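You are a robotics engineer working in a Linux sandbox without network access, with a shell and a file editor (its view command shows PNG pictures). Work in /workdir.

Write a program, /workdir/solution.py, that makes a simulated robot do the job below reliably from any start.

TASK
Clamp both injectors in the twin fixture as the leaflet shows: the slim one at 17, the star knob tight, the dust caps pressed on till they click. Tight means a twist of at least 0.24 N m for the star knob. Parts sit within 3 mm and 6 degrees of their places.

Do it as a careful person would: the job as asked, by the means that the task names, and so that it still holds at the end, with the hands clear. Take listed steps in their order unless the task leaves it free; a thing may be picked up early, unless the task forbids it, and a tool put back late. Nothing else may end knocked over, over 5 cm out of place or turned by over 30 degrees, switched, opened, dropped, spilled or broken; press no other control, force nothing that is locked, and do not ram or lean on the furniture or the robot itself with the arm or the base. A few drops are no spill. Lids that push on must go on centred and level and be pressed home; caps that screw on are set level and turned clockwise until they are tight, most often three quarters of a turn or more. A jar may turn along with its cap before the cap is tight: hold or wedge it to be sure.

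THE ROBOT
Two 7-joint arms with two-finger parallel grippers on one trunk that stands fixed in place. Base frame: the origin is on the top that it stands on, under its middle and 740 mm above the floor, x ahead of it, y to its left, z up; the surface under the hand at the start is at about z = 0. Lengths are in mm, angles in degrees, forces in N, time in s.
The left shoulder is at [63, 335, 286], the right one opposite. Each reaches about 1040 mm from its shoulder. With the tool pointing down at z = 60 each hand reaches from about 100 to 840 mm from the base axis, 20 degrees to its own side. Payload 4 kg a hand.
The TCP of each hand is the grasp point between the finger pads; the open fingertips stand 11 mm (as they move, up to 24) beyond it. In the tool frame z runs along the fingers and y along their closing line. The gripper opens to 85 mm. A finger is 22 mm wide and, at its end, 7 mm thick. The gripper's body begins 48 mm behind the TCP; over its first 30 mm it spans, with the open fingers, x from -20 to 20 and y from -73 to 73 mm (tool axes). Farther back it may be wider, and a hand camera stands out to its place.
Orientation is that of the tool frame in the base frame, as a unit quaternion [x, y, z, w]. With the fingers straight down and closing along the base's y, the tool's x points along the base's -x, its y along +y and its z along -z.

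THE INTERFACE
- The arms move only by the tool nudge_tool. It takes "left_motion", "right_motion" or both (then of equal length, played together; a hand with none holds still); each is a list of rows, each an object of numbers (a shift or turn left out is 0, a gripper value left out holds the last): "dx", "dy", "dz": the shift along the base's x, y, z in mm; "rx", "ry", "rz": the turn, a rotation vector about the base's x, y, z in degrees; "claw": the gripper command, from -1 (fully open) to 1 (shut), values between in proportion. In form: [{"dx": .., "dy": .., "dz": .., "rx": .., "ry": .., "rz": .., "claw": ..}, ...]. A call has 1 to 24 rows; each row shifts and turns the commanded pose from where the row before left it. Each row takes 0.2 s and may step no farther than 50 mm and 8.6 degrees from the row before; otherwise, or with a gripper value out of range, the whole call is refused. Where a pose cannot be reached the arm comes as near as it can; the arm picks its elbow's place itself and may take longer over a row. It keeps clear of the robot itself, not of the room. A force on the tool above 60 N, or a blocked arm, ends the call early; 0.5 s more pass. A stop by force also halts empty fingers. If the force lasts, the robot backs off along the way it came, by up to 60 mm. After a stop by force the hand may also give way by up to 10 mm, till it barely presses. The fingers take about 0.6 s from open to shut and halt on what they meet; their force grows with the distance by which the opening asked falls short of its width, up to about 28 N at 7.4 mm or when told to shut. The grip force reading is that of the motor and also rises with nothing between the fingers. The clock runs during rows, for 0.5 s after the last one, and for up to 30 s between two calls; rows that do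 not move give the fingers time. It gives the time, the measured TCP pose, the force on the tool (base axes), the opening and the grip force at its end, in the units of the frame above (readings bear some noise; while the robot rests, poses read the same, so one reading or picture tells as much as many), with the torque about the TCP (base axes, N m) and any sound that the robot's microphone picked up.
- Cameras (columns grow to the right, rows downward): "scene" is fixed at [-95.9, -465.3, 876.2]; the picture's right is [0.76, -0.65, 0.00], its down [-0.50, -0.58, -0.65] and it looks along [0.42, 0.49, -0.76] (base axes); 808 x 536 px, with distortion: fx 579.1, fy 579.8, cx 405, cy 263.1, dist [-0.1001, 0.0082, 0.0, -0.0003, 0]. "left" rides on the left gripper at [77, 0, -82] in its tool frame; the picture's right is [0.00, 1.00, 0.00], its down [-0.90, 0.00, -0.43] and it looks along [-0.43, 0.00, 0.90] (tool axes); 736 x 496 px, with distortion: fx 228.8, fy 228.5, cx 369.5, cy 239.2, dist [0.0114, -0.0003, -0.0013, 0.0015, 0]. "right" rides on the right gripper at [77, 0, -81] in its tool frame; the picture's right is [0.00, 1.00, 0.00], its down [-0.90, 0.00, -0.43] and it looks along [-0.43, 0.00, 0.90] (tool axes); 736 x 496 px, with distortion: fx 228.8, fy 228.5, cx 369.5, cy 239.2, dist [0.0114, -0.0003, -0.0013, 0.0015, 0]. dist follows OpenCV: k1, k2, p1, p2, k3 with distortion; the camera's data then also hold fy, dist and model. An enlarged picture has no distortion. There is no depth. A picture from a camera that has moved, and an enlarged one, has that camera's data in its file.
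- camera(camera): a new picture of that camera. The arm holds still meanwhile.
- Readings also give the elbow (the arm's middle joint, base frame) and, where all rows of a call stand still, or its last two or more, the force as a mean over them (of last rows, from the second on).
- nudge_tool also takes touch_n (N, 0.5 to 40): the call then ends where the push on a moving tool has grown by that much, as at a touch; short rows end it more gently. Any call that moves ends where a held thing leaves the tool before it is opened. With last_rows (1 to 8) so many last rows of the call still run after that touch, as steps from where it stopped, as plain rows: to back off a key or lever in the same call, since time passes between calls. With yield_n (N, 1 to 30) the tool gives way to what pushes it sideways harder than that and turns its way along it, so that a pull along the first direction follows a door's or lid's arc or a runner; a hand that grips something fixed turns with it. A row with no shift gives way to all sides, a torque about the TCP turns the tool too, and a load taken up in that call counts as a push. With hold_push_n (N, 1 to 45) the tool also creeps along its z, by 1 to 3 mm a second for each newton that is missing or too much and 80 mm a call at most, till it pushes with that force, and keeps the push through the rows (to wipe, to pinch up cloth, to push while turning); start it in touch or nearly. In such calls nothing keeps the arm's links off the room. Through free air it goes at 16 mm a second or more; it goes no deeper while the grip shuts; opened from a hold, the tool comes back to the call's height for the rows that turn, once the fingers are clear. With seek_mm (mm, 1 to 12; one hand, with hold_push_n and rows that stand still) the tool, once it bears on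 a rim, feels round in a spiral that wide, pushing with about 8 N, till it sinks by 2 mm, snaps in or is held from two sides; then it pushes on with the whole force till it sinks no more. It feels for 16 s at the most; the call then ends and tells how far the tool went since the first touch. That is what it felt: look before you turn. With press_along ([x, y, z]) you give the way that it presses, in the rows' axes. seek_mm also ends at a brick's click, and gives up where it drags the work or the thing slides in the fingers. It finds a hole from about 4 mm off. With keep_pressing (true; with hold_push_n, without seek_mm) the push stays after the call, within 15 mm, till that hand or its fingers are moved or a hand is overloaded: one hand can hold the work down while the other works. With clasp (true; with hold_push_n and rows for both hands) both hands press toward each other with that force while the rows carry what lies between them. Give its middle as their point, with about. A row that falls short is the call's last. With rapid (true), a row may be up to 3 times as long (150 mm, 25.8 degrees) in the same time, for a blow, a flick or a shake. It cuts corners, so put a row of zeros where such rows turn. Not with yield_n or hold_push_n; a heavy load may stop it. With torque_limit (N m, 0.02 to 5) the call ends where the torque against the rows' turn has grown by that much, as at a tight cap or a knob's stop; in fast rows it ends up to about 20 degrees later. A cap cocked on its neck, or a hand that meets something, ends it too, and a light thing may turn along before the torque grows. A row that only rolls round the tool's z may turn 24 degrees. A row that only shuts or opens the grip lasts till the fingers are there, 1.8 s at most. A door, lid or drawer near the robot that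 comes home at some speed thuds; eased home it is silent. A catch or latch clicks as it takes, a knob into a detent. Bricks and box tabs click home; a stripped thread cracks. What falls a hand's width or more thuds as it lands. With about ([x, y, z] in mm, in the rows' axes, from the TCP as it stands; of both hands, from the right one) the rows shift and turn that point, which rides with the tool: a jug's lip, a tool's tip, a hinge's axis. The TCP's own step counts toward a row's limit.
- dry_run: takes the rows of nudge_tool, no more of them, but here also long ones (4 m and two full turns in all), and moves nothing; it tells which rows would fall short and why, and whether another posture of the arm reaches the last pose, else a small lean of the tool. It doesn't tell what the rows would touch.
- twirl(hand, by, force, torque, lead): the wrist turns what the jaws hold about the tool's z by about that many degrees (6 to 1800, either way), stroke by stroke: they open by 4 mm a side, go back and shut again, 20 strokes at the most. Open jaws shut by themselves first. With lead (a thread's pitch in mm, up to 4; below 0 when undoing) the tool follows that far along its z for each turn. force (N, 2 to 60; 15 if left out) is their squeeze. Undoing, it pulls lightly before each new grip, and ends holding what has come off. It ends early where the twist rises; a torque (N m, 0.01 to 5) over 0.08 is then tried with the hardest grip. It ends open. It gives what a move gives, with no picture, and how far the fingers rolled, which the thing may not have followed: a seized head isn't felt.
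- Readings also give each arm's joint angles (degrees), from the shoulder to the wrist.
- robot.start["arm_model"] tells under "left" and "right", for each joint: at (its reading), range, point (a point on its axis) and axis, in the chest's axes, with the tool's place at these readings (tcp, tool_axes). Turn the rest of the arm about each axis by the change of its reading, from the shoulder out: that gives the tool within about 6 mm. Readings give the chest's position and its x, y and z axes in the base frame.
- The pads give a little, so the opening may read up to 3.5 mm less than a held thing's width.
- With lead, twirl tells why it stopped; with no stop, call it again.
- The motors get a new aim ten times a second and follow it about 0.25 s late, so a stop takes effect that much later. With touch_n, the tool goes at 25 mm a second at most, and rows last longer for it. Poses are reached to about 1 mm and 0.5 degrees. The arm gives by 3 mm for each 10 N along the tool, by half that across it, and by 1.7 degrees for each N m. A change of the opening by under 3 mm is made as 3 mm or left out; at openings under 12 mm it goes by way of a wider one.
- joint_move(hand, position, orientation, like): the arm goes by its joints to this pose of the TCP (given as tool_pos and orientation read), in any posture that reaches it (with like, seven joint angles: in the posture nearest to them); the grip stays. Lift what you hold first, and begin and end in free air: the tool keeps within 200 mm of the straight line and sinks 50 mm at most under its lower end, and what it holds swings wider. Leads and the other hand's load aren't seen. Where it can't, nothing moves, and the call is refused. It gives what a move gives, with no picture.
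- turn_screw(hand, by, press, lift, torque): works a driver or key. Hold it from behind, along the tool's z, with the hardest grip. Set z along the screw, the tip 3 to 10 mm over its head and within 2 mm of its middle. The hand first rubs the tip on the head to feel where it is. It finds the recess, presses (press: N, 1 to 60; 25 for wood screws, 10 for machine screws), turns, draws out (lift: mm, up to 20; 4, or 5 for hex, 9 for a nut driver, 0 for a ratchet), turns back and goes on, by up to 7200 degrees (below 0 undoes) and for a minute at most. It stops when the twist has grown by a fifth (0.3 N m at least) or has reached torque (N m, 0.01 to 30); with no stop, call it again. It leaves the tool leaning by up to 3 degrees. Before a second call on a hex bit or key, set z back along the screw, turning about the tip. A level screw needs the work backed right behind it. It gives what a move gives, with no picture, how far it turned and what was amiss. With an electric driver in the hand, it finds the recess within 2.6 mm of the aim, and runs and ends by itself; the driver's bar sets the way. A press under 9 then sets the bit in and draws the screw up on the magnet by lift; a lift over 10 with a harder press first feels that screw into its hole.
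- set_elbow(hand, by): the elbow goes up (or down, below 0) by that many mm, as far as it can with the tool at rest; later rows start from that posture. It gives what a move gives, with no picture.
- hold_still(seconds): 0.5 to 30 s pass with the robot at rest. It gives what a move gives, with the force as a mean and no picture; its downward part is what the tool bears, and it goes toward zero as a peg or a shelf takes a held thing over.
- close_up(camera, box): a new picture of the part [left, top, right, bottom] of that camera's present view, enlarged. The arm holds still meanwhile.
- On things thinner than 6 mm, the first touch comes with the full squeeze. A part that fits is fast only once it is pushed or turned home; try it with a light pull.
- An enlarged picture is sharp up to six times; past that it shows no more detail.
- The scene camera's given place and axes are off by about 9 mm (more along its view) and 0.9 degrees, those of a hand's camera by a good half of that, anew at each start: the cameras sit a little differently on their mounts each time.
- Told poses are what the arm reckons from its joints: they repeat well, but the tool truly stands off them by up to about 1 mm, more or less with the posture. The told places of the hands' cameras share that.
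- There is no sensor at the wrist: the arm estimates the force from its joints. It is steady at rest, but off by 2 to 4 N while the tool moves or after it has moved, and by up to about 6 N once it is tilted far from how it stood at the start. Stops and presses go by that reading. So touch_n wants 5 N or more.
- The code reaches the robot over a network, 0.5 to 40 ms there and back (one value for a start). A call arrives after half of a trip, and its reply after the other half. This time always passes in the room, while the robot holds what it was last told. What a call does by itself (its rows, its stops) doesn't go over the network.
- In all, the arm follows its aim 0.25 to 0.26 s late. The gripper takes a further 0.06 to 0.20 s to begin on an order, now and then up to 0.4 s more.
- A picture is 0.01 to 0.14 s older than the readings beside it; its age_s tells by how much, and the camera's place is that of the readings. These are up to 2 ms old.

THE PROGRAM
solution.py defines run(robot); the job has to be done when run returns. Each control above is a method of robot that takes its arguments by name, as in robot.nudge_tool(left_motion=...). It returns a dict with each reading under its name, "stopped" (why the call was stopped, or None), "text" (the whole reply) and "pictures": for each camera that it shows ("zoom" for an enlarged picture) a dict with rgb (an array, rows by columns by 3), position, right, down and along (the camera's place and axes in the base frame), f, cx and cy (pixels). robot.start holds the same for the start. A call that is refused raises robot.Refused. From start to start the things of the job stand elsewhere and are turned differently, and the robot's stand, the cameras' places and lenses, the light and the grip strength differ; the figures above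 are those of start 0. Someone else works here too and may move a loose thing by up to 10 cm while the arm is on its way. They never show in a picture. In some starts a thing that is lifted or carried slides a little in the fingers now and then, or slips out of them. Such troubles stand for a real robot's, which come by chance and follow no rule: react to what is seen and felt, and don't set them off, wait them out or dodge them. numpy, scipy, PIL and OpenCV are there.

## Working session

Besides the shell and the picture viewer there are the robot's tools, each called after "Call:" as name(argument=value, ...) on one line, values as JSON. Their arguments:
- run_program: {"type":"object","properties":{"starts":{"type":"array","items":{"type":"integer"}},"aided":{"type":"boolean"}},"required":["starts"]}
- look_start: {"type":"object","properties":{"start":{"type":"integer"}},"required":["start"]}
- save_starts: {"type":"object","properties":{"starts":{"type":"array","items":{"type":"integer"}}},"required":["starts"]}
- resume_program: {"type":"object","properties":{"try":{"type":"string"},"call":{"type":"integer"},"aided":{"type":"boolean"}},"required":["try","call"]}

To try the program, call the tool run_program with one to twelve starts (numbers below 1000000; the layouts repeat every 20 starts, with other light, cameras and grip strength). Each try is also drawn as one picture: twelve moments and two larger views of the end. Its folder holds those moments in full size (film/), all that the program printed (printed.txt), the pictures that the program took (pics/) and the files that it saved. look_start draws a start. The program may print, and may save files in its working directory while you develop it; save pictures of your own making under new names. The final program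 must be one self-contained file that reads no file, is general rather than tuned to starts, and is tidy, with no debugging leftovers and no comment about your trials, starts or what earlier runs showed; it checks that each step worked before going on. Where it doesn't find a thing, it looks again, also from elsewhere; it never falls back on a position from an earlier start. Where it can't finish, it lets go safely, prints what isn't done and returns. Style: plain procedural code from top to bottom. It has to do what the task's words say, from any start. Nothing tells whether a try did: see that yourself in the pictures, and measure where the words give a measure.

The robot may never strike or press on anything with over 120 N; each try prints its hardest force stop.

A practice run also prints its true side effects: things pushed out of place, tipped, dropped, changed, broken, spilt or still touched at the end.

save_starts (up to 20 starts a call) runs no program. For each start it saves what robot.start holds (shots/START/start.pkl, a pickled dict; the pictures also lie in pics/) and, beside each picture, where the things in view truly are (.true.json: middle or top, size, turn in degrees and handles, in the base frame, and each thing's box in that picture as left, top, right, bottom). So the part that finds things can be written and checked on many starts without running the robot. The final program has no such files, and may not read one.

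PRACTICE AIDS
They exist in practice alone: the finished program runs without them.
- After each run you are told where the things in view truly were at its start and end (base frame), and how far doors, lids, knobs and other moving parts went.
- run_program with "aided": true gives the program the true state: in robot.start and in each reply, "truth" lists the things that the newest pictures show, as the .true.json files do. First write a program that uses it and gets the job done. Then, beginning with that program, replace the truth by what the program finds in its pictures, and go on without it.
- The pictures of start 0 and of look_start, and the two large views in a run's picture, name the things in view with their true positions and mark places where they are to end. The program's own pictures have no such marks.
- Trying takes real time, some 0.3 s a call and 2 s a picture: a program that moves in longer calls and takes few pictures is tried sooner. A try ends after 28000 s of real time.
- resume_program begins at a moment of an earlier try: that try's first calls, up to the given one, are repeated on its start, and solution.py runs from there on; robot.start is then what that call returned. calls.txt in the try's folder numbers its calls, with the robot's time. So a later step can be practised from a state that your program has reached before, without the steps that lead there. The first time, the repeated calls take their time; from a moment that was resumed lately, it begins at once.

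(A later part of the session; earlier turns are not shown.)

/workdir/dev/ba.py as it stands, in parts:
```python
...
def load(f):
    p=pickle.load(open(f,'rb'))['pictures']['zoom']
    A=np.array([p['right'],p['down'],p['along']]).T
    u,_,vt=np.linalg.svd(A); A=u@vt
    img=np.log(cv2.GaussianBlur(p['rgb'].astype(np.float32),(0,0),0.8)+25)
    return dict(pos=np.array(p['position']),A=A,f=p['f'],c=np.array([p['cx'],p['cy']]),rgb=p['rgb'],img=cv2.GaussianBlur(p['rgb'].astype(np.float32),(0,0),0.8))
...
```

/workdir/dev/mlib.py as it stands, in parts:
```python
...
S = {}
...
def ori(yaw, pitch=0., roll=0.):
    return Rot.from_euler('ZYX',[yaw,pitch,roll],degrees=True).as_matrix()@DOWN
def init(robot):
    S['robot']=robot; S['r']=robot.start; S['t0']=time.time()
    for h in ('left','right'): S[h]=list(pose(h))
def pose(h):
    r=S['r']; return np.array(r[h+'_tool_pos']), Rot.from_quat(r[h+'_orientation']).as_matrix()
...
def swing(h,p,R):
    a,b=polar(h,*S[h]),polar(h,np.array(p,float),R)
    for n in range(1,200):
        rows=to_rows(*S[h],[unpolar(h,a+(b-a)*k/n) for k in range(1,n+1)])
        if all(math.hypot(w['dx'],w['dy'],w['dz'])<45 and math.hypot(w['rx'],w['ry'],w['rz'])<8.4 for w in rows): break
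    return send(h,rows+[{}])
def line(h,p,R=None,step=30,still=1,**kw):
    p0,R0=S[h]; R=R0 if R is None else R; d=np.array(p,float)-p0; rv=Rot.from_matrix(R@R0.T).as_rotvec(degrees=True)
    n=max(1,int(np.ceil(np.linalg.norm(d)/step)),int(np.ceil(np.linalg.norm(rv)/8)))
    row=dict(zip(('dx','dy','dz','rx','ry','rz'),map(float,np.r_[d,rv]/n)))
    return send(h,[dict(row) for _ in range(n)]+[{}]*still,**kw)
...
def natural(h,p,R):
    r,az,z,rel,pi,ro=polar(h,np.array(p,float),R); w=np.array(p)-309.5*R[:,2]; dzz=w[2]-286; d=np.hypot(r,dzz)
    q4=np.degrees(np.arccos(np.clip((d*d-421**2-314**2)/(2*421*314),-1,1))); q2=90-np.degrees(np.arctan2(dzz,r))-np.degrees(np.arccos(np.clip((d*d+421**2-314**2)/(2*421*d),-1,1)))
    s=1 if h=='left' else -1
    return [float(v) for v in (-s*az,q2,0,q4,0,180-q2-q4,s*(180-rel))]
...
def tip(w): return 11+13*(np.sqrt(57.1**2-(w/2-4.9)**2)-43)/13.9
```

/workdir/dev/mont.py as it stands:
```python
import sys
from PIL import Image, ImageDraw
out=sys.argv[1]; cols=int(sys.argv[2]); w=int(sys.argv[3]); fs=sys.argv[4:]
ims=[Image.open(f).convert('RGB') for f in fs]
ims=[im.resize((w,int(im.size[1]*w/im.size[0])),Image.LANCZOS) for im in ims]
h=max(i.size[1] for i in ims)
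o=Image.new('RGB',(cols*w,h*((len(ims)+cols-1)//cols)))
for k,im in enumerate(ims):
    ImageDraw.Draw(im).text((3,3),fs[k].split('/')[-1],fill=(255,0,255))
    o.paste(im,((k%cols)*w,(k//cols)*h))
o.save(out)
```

Call:
resume_program(try="010_start0", call=231, aided=true)

```text
start 0: the program ran to its end; ended at 619 s after 70 calls; force stops 0; side effects: none; picture: runs/011_start0/film.png
truly, at the start (base frame, mm): spray chamber middle [438.0, -52.0, 30.0], turned -85.0 degrees; nozzle seat ring middle [200.0, 387.0, 5.0], turned 33.0 degrees; narrow clamping sleeve middle [171.0, -96.0, 16.0], turned 132.0 degrees; slim injector middle [301.0, 367.0, 64.0], turned -80.0 degrees; spray chamber middle [446.0, 49.0, 30.0], turned -136.0 degrees; nozzle seat ring middle [416.0, 148.0, 5.0], turned 167.0 degrees; wide clamping sleeve middle [235.0, -213.0, 16.0], turned -107.0 degrees; thick injector middle [313.0, 300.0, 64.0], turned -80.0 degrees; clamp bridge middle [462.0, -222.0, 18.0], turned -79.0 degrees; clamp washer middle [361.0, -135.0, 14.0], turned -87.0 degrees; inlet dust cap middle [293.0, -279.0, 8.0], turned -136.0 degrees; inlet dust cap middle [319.0, -210.0, 8.0], turned -126.0 degrees; star knob middle [378.0, -209.0, 15.0], turned 141.0 degrees; clamp rest middle [462.0, -222.0, 7.0], turned -79.0 degrees; washer perch middle [361.0, -135.0, 6.0], turned -87.0 degrees; injector fixture leaflet middle [624.0, 45.0, 133.0], turned -89.0 degrees
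truly, at the end (base frame, mm): spray chamber middle [335.0, -7.0, 44.0], turned 2.0 degrees; narrow clamping sleeve middle [336.0, 97.0, 70.0], turned 42.0 degrees; slim injector middle [336.0, 97.0, 95.0], turned 0.0 degrees; spray chamber middle [335.0, 97.0, 44.0], turned 134.0 degrees; wide clamping sleeve middle [335.0, -6.0, 70.0], turned -16.0 degrees; thick injector middle [335.0, -6.0, 95.0], turned -3.0 degrees; clamp bridge middle [335.0, 45.0, 128.0], turned -90.0 degrees; clamp washer middle [335.0, 45.0, 135.0], turned 0.0 degrees; inlet dust cap middle [336.0, 97.0, 149.0], turned 39.0 degrees; inlet dust cap middle [335.0, -6.0, 149.0], turned -126.0 degrees; star knob middle [335.0, 45.0, 152.0], turned 107.0 degrees; washer perch middle [361.0, -135.0, 6.0], turned -87.0 degrees; clamp rest middle [462.0, -222.0, 7.0], turned -79.0 degrees; injector fixture leaflet middle [624.0, 45.0, 133.0], turned -89.0 degrees; injector rack middle [307.0, 332.0, 26.0], turned -80.0 degrees; drive pin middle [425.0, -547.0, 26.0], turned -90.0 degrees
ame': 'inlet dust cap', 'centre': [336.0, 97.0, 149.0], 'size': [18.0, 19.0, 16.0], 'yaw': 39.0, 'tilt': 0, 'foot_top_z': [141.0, 157.0]}, {'name': 'inlet dust cap', 'centre': [319.0, -210.0, 8.0], 'size': [18.0, 19.0, 16.0], 'yaw': -126.0, 'tilt': 0, 'foot_top_z': [0.0, 16.0]}, {'name': 'thread guard cap', 'centre': [350.0, -550.0, 7.0], 'size': [16.0, 17.0, 14.0], 'yaw': -90.0, 'tilt': 0, 'foot_top_z': [0.0, 14.0]}]
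n_cap2 at 578.5 [318.5, -210.0, 28.0] err [-0.5  0.  -0. ] F [0.7, 3.2, 2.5] M [-0.14, 0.2, 0.08] w 40.3 0.0 q [71, 56, 14, 72, -14, 54, 35]
 shut 579.6 [318.5, -210.0, 27.9] err [-0.5  0.  -0.1] F [0.8, 3.2, 2.4] M [-0.16, 0.21, 0.07] w 18.7 27.5 q [71, 56, 14, 72, -14, 54, 35]
over 587.5 [334.9, -7.0, 187.3] err [ 0.1 -0.   0.3] F [0.1, 0.6, 1.4] M [0.16, 0.06, 0.05] w 18.7 28.0 q [63, 24, 18, 100, -9, 57, 48]
   ! ['stopped in row 14 (left hand): the force on the tool changed by as much as was asked; the commanded pose now l']
touch 590.8 [335.0, -6.8, 169.4] err [0. 0. 0.] F [0.2, 1.8, 1.7] M [0.1, 0.21, -0.03] w 18.7 26.9 q [63, 26, 17, 101, -9, 54, 48]
145.35079464422594
push 591.7 [335.0, -6.8, 169.4] err [0.  0.  1.5] F [-0.1, 2.2, 3.8] M [0.1, 0.19, -0.04] w 18.7 27.8 q [63, 26, 17, 101, -9, 54, 48]
push 592.6 [335.1, -6.9, 169.2] err [0. 0. 0.] F [-0.9, 3.2, 8.0] M [0.14, 0.23, -0.04] w 18.7 28.0 q [63, 26, 17, 101, -9, 54, 48]
push 593.5 [335.2, -6.9, 169.2] err [0.1 0.  1.5] F [-1.4, 3.7, 9.9] M [0.13, 0.22, -0.02] w 18.7 27.6 q [63, 26, 17, 101, -9, 54, 48]
   ! ['heard: snap']
push 594.4 [334.7, -6.8, 168.3] err [-0.4  0.1  2.1] F [-2.0, 5.3, 13.0] M [0.21, 0.31, -0.03] w 18.7 27.8 q [63, 26, 17, 101, -9, 54, 48]
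push 595.3 [334.7, -6.8, 168.3] err [0. 0. 0.] F [-1.9, 5.1, 14.7] M [0.22, 0.31, -0.03] w 18.7 28.0 q [63, 26, 17, 101, -9, 54, 48]
push 596.2 [334.7, -6.8, 168.3] err [0.  0.  1.5] F [-2.6, 6.0, 18.7] M [0.24, 0.32, -0.03] w 18.7 27.8 q [63, 26, 17, 101, -9, 54, 48]
push 597.1 [334.8, -6.8, 168.3] err [0. 0. 0.] F [-3.1, 6.4, 20.6] M [0.25, 0.33, -0.03] w 18.7 27.5 q [63, 26, 17, 101, -9, 54, 48]
[{'name': 'inlet dust cap', 'centre': [336.0, 97.0, 149.0], 'size': [18.0, 19.0, 16.0], 'yaw': 39.0, 'tilt': 0, 'foot_top_z': [141.0, 157.0]}, {'name': 'inlet dust cap', 'centre': [335.0, -6.0, 149.0], 'size': [18.0, 19.0, 16.0], 'yaw': -126.0, 'tilt': 0, 'foot_top_z': [141.0, 157.0]}, {'name': 'thread guard cap', 'centre': [350.0, -550.0, 7.0], 'size': [16.0, 17.0, 14.0], 'yaw': -90.0, 'tilt': 0, 'foot_top_z': [0.0, 14.0]}]
```

```bash
cd /workdir; cut -c1-200 runs/011_start0/printed.txt | sed 's/ q \[.*//' | head -40;  python3 dev/mont.py pics/m1.png 4 480 runs/010_start0/{j_bridge_hover,j_bridge_over,k_washer_shut,k_washer_over,k_washer_done,l_knob_shut,l_knob_over}.png runs/011_start0/{l_knob_done,m_cap1_over,m_cap1_done}.png runs/009_start0/film/02*.png runs/011_start0/grip*.png
```

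```text
['fingers rolled: 27.0', 'strokes: 2', 'stopped: the twist at the wrist rose to the torque asked for']
twirl 527.0 [334.5, 44.7, 178.3] err [0. 0. 0.] F [0.6, 1.7, 0.9] M [-0.06, 0.16, 0.02] w 51.6 0.1
[{'name': 'star knob', 'centre': [335.0, 45.0, 152.0], 'size': [35.0, 34.0, 30.0], 'yaw': 107.0, 'tilt': 0, 'foot_top_z': [137.0, 167.0]}]
jm [ 50.  18.   0.  90.   0.  72. 130.] [50.4, 18.1, 0.4, 89.7, 0.0, 72.3, 129.7] []
m_cap1 at 542.9 [292.5, -278.7, 28.5] err [-0.5  0.3  0.5] F [0.4, 1.6, 0.9] M [-0.01, 0.17, 0.14] w 40.3 0.1
 shut 544.0 [292.5, -278.6, 28.4] err [-0.5  0.4  0.4] F [0.4, 1.6, 1.0] M [-0.01, 0.19, 0.14] w 18.5 28.3
over 555.2 [334.2, 96.6, 187.7] err [-0.6 -0.4  0.7] F [0.2, 2.6, 3.3] M [-0.2, -0.01, 0.04] w 18.5 28.3
   ! ['stopped in row 15 (left hand): the force on the tool changed by as much as was asked; the commanded pose now l']
touch 558.8 [335.3, 97.0, 170.3] err [0. 0. 0.] F [0.8, 1.6, 1.9] M [-0.06, 0.13, 0.03] w 18.5 26.7
146.25079464422595
push 559.7 [335.3, 96.8, 170.2] err [ 0.  -0.2  1.4] F [1.5, 1.2, 5.8] M [-0.13, 0.13, -0.01] w 18.5 28.2
push 560.6 [335.3, 96.9, 170.1] err [0. 0. 0.] F [0.8, 1.5, 8.3] M [-0.12, 0.14, -0.01] w 18.5 28.0
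   ! ['heard: snap']
push 561.5 [335.7, 97.2, 169.0] err [0.4 0.3 0.4] F [1.6, 3.9, 10.8] M [-0.25, 0.22, 0.05] w 18.5 27.4
push 562.4 [335.7, 97.2, 169.0] err [0.4 0.3 1.9] F [0.9, 4.1, 13.5] M [-0.23, 0.2, 0.03] w 18.5 28.3
push 563.3 [335.7, 97.2, 169.0] err [0. 0. 0.] F [0.4, 4.4, 16.1] M [-0.2, 0.23, 0.06] w 18.5 28.2
push 564.2 [335.8, 97.2, 168.9] err [0.1 0.  1.4] F [-0.8, 5.0, 21.3] M [-0.2, 0.24, 0.07] w 18.5 28.4
push 565.2 [335.8, 97.0, 168.2] err [ 0.1 -0.2  2.2] F [-1.5, 5.1, 23.5] M [-0.19, 0.22, 0.09] w 18.5 27.7
[{'name': 'inlet dust cap', 'centre': [336.0, 97.0, 149.0], 'size': [18.0, 19.0, 16.0], 'yaw': 39.0, 'tilt': 0, 'foot_top_z': [141.0, 157.0]}, {'name': 'inlet dust cap', 'centre': [319.0, -210.0, 8.0]
n_cap2 at 578.5 [318.5, -210.0, 28.0] err [-0.5  0.  -0. ] F [0.7, 3.2, 2.5] M [-0.14, 0.2, 0.08] w 40.3 0.0
 shut 579.6 [318.5, -210.0, 27.9] err [-0.5  0.  -0.1] F [0.8, 3.2, 2.4] M [-0.16, 0.21, 0.07] w 18.7 27.5
over 587.5 [334.9, -7.0, 187.3] err [ 0.1 -0.   0.3] F [0.1, 0.6, 1.4] M [0.16, 0.06, 0.05] w 18.7 28.0
   ! ['stopped in row 14 (left hand): the force on the tool changed by as much as was asked; the commanded pose now l']
touch 590.8 [335.0, -6.8, 169.4] err [0. 0. 0.] F [0.2, 1.8, 1.7] M [0.1, 0.21, -0.03] w 18.7 26.9
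145.35079464422594
push 591.7 [335.0, -6.8, 169.4] err [0.  0.  1.5] F [-0.1, 2.2, 3.8] M [0.1, 0.19, -0.04] w 18.7 27.8
push 592.6 [335.1, -6.9, 169.2] err [0. 0. 0.] F [-0.9, 3.2, 8.0] M [0.14, 0.23, -0.04] w 18.7 28.0
push 593.5 [335.2, -6.9, 169.2] err [0.1 0.  1.5] F [-1.4, 3.7, 9.9] M [0.13, 0.22, -0.02] w 18.7 27.6
   ! ['heard: snap']
push 594.4 [334.7, -6.8, 168.3] err [-0.4  0.1  2.1] F [-2.0, 5.3, 13.0] M [0.21, 0.31, -0.03] w 18.7 27.8
push 595.3 [334.7, -6.8, 168.3] err [0. 0. 0.] F [-1.9, 5.1, 14.7] M [0.22, 0.31, -0.03] w 18.7 28.0
push 596.2 [334.7, -6.8, 168.3] err [0.  0.  1.5] F [-2.6, 6.0, 18.7] M [0.24, 0.32, -0.03] w 18.7 27.8
push 597.1 [334.8, -6.8, 168.3] err [0. 0. 0.] F [-3.1, 6.4, 20.6] M [0.25, 0.33, -0.03] w 18.7 27.5
[{'name': 'inlet dust cap', 'centre': [336.0, 97.0, 149.0], 'size': [18.0, 19.0, 16.0], 'yaw': 39.0, 'tilt': 0, 'foot_top_z': [141.0, 157.0]}, {'name': 'inlet dust cap', 'centre': [335.0, -6.0, 149.0]
```

View /workdir/pics/m1.png

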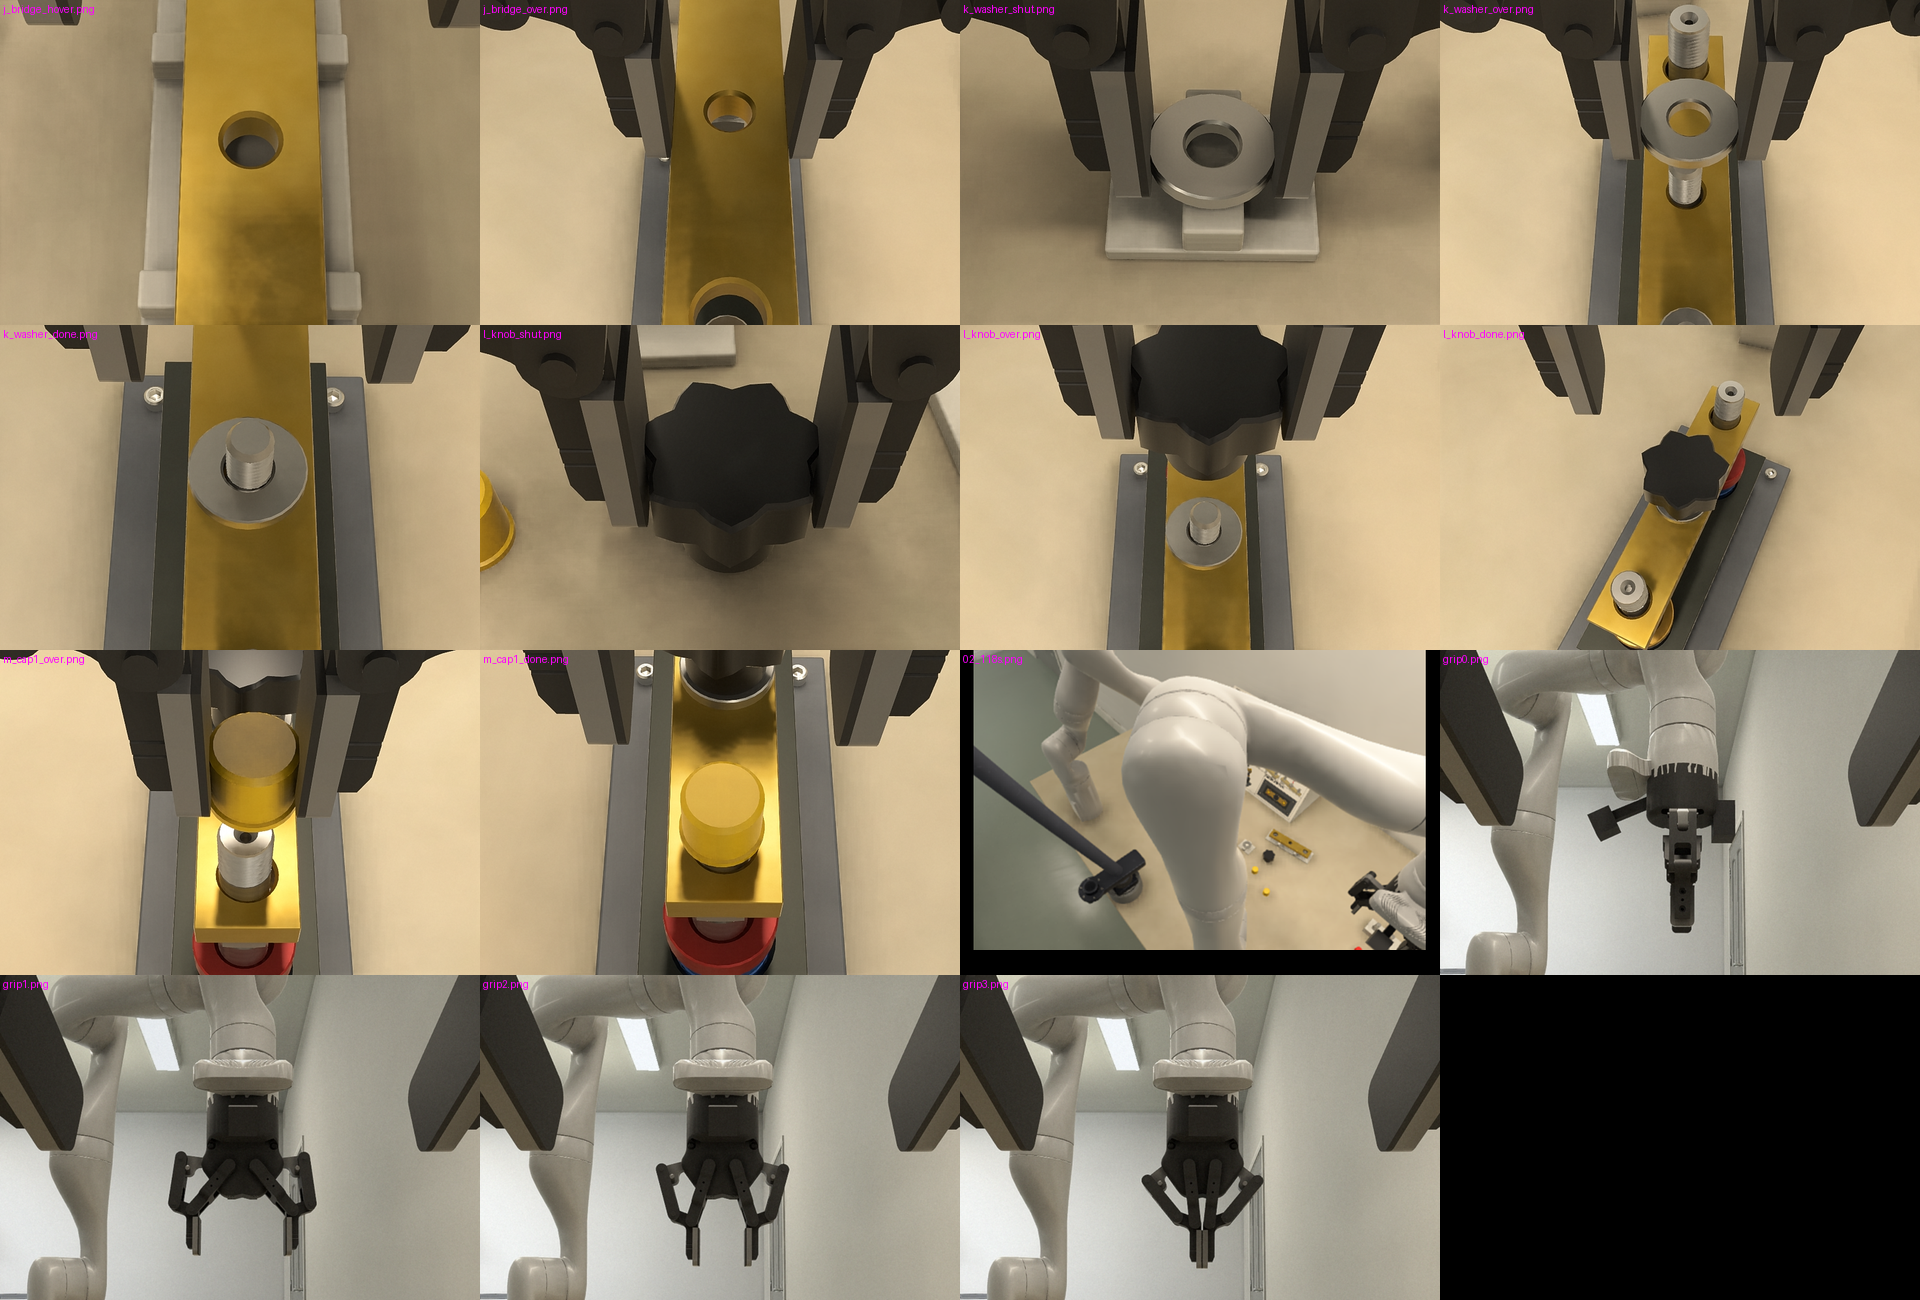

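```bash
cd /workdir
python3 - <<'EOF'
import pickle, numpy as np, cv2
from scipy.spatial.transform import Rotation as Rot
ims=[]
for i,ax in ((0,0),(2,1),(1,1)):
    q=pickle.load(open(f'runs/011_start0/grip{i}.pkl','rb')); p=q['pictures']['zoom']; r=q['r']
    T=np.array(r['left_tool_pos']); R=Rot.from_quat(r['left_orientation']).as_matrix()
    a,z=np.meshgrid(np.arange(-110,110,.4),np.arange(-260,40,.4))
    P=T+a[...,None]*R[:,ax]+z[...,None]*R[:,2]; d=P-p['position']
    u=d@p['right']/(d@p['along'])*p['f']+p['cx']; v=d@p['down']/(d@p['along'])*p['f']+p['cy']
    im=cv2.remap(p['rgb'],u.astype('f4'),v.astype('f4'),cv2.INTER_CUBIC); im=(255*(im/255)**.6).astype('u1')
    for k in range(-100,101,20): cv2.line(im,(int((k+110)/.4),0),(int((k+110)/.4),750),(0,160,255),1); cv2.putText(im,str(k),(int((k+110)/.4),745),0,.4,(255,0,0))
    for k in range(-260,40,20): cv2.line(im,(0,int((k+260)/.4)),(550,int((k+260)/.4)),(0,160,255),1); cv2.putText(im,str(k),(0,int((k+260)/.4)),0,.4,(255,0,0))
    ims.append(im[...,::-1])
cv2.imwrite('pics/m1.png',np.hstack(ims))
EOF
```

```text
(no output)
```

View /workdir/pics/m1.png

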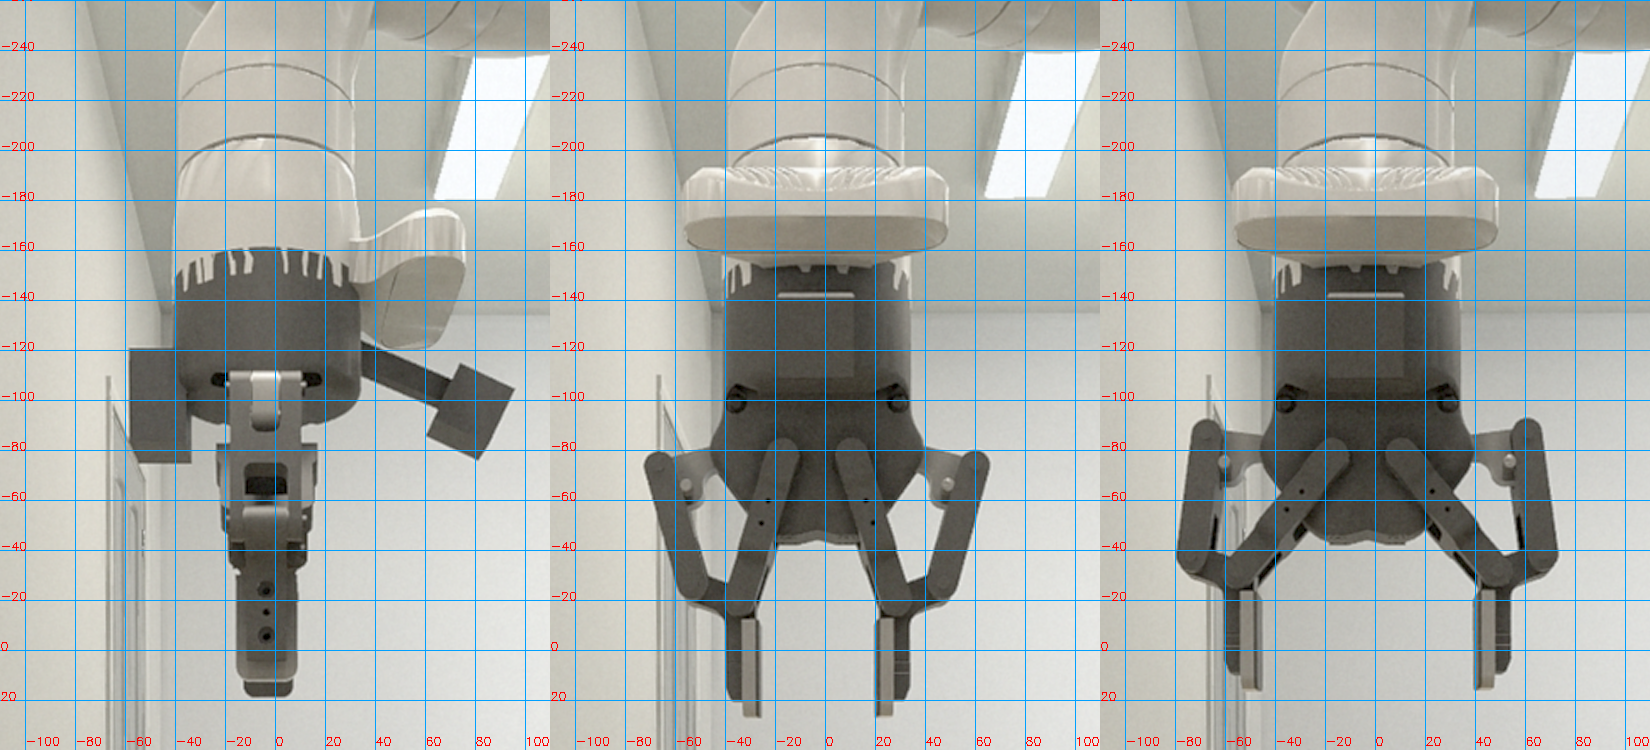

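```bash
cd /workdir
cat dev/mlib.py > solution.py; cat >> solution.py <<'EOF'
def full(h,name):
    q=S['robot'].close_up(camera=h,box=[0,0,736,496]); q['r']={k:v for k,v in S['r'].items() if k!='pictures'}; q['hand']=h
    pickle.dump(q,open(name+'.pkl','wb'))
def run(robot):
    init(robot)
    S['r']=robot.joint_move(hand='right',position=[110,-640,350],orientation=Rot.from_matrix(ori(110)).as_quat().tolist(),like=natural('right',[110,-640,350],ori(110))); S['right']=list(pose('right'))
    S['r']=robot.joint_move(hand='left',position=[380,170,340],orientation=Rot.from_matrix(ori(180)).as_quat().tolist(),like=natural('left',[380,170,340],ori(180))); S['left']=list(pose('left'))
    full('left','s0')
    swing('left',[230,90,340],ori(180)); full('left','s1')
    swing('left',[360,500,340],ori(180)); full('left','s2')
    swing('left',[110,640,350],ori(250)); full('left','s3')
    full('right','s4')
    swing('right',[360,-450,340],ori(180)); full('right','s5')
    swing('right',[380,-130,340],ori(180)); full('right','s6')
    print(S['r']['clock'],time.time()-S['t0'])
EOF
```

```text
(no output)
```

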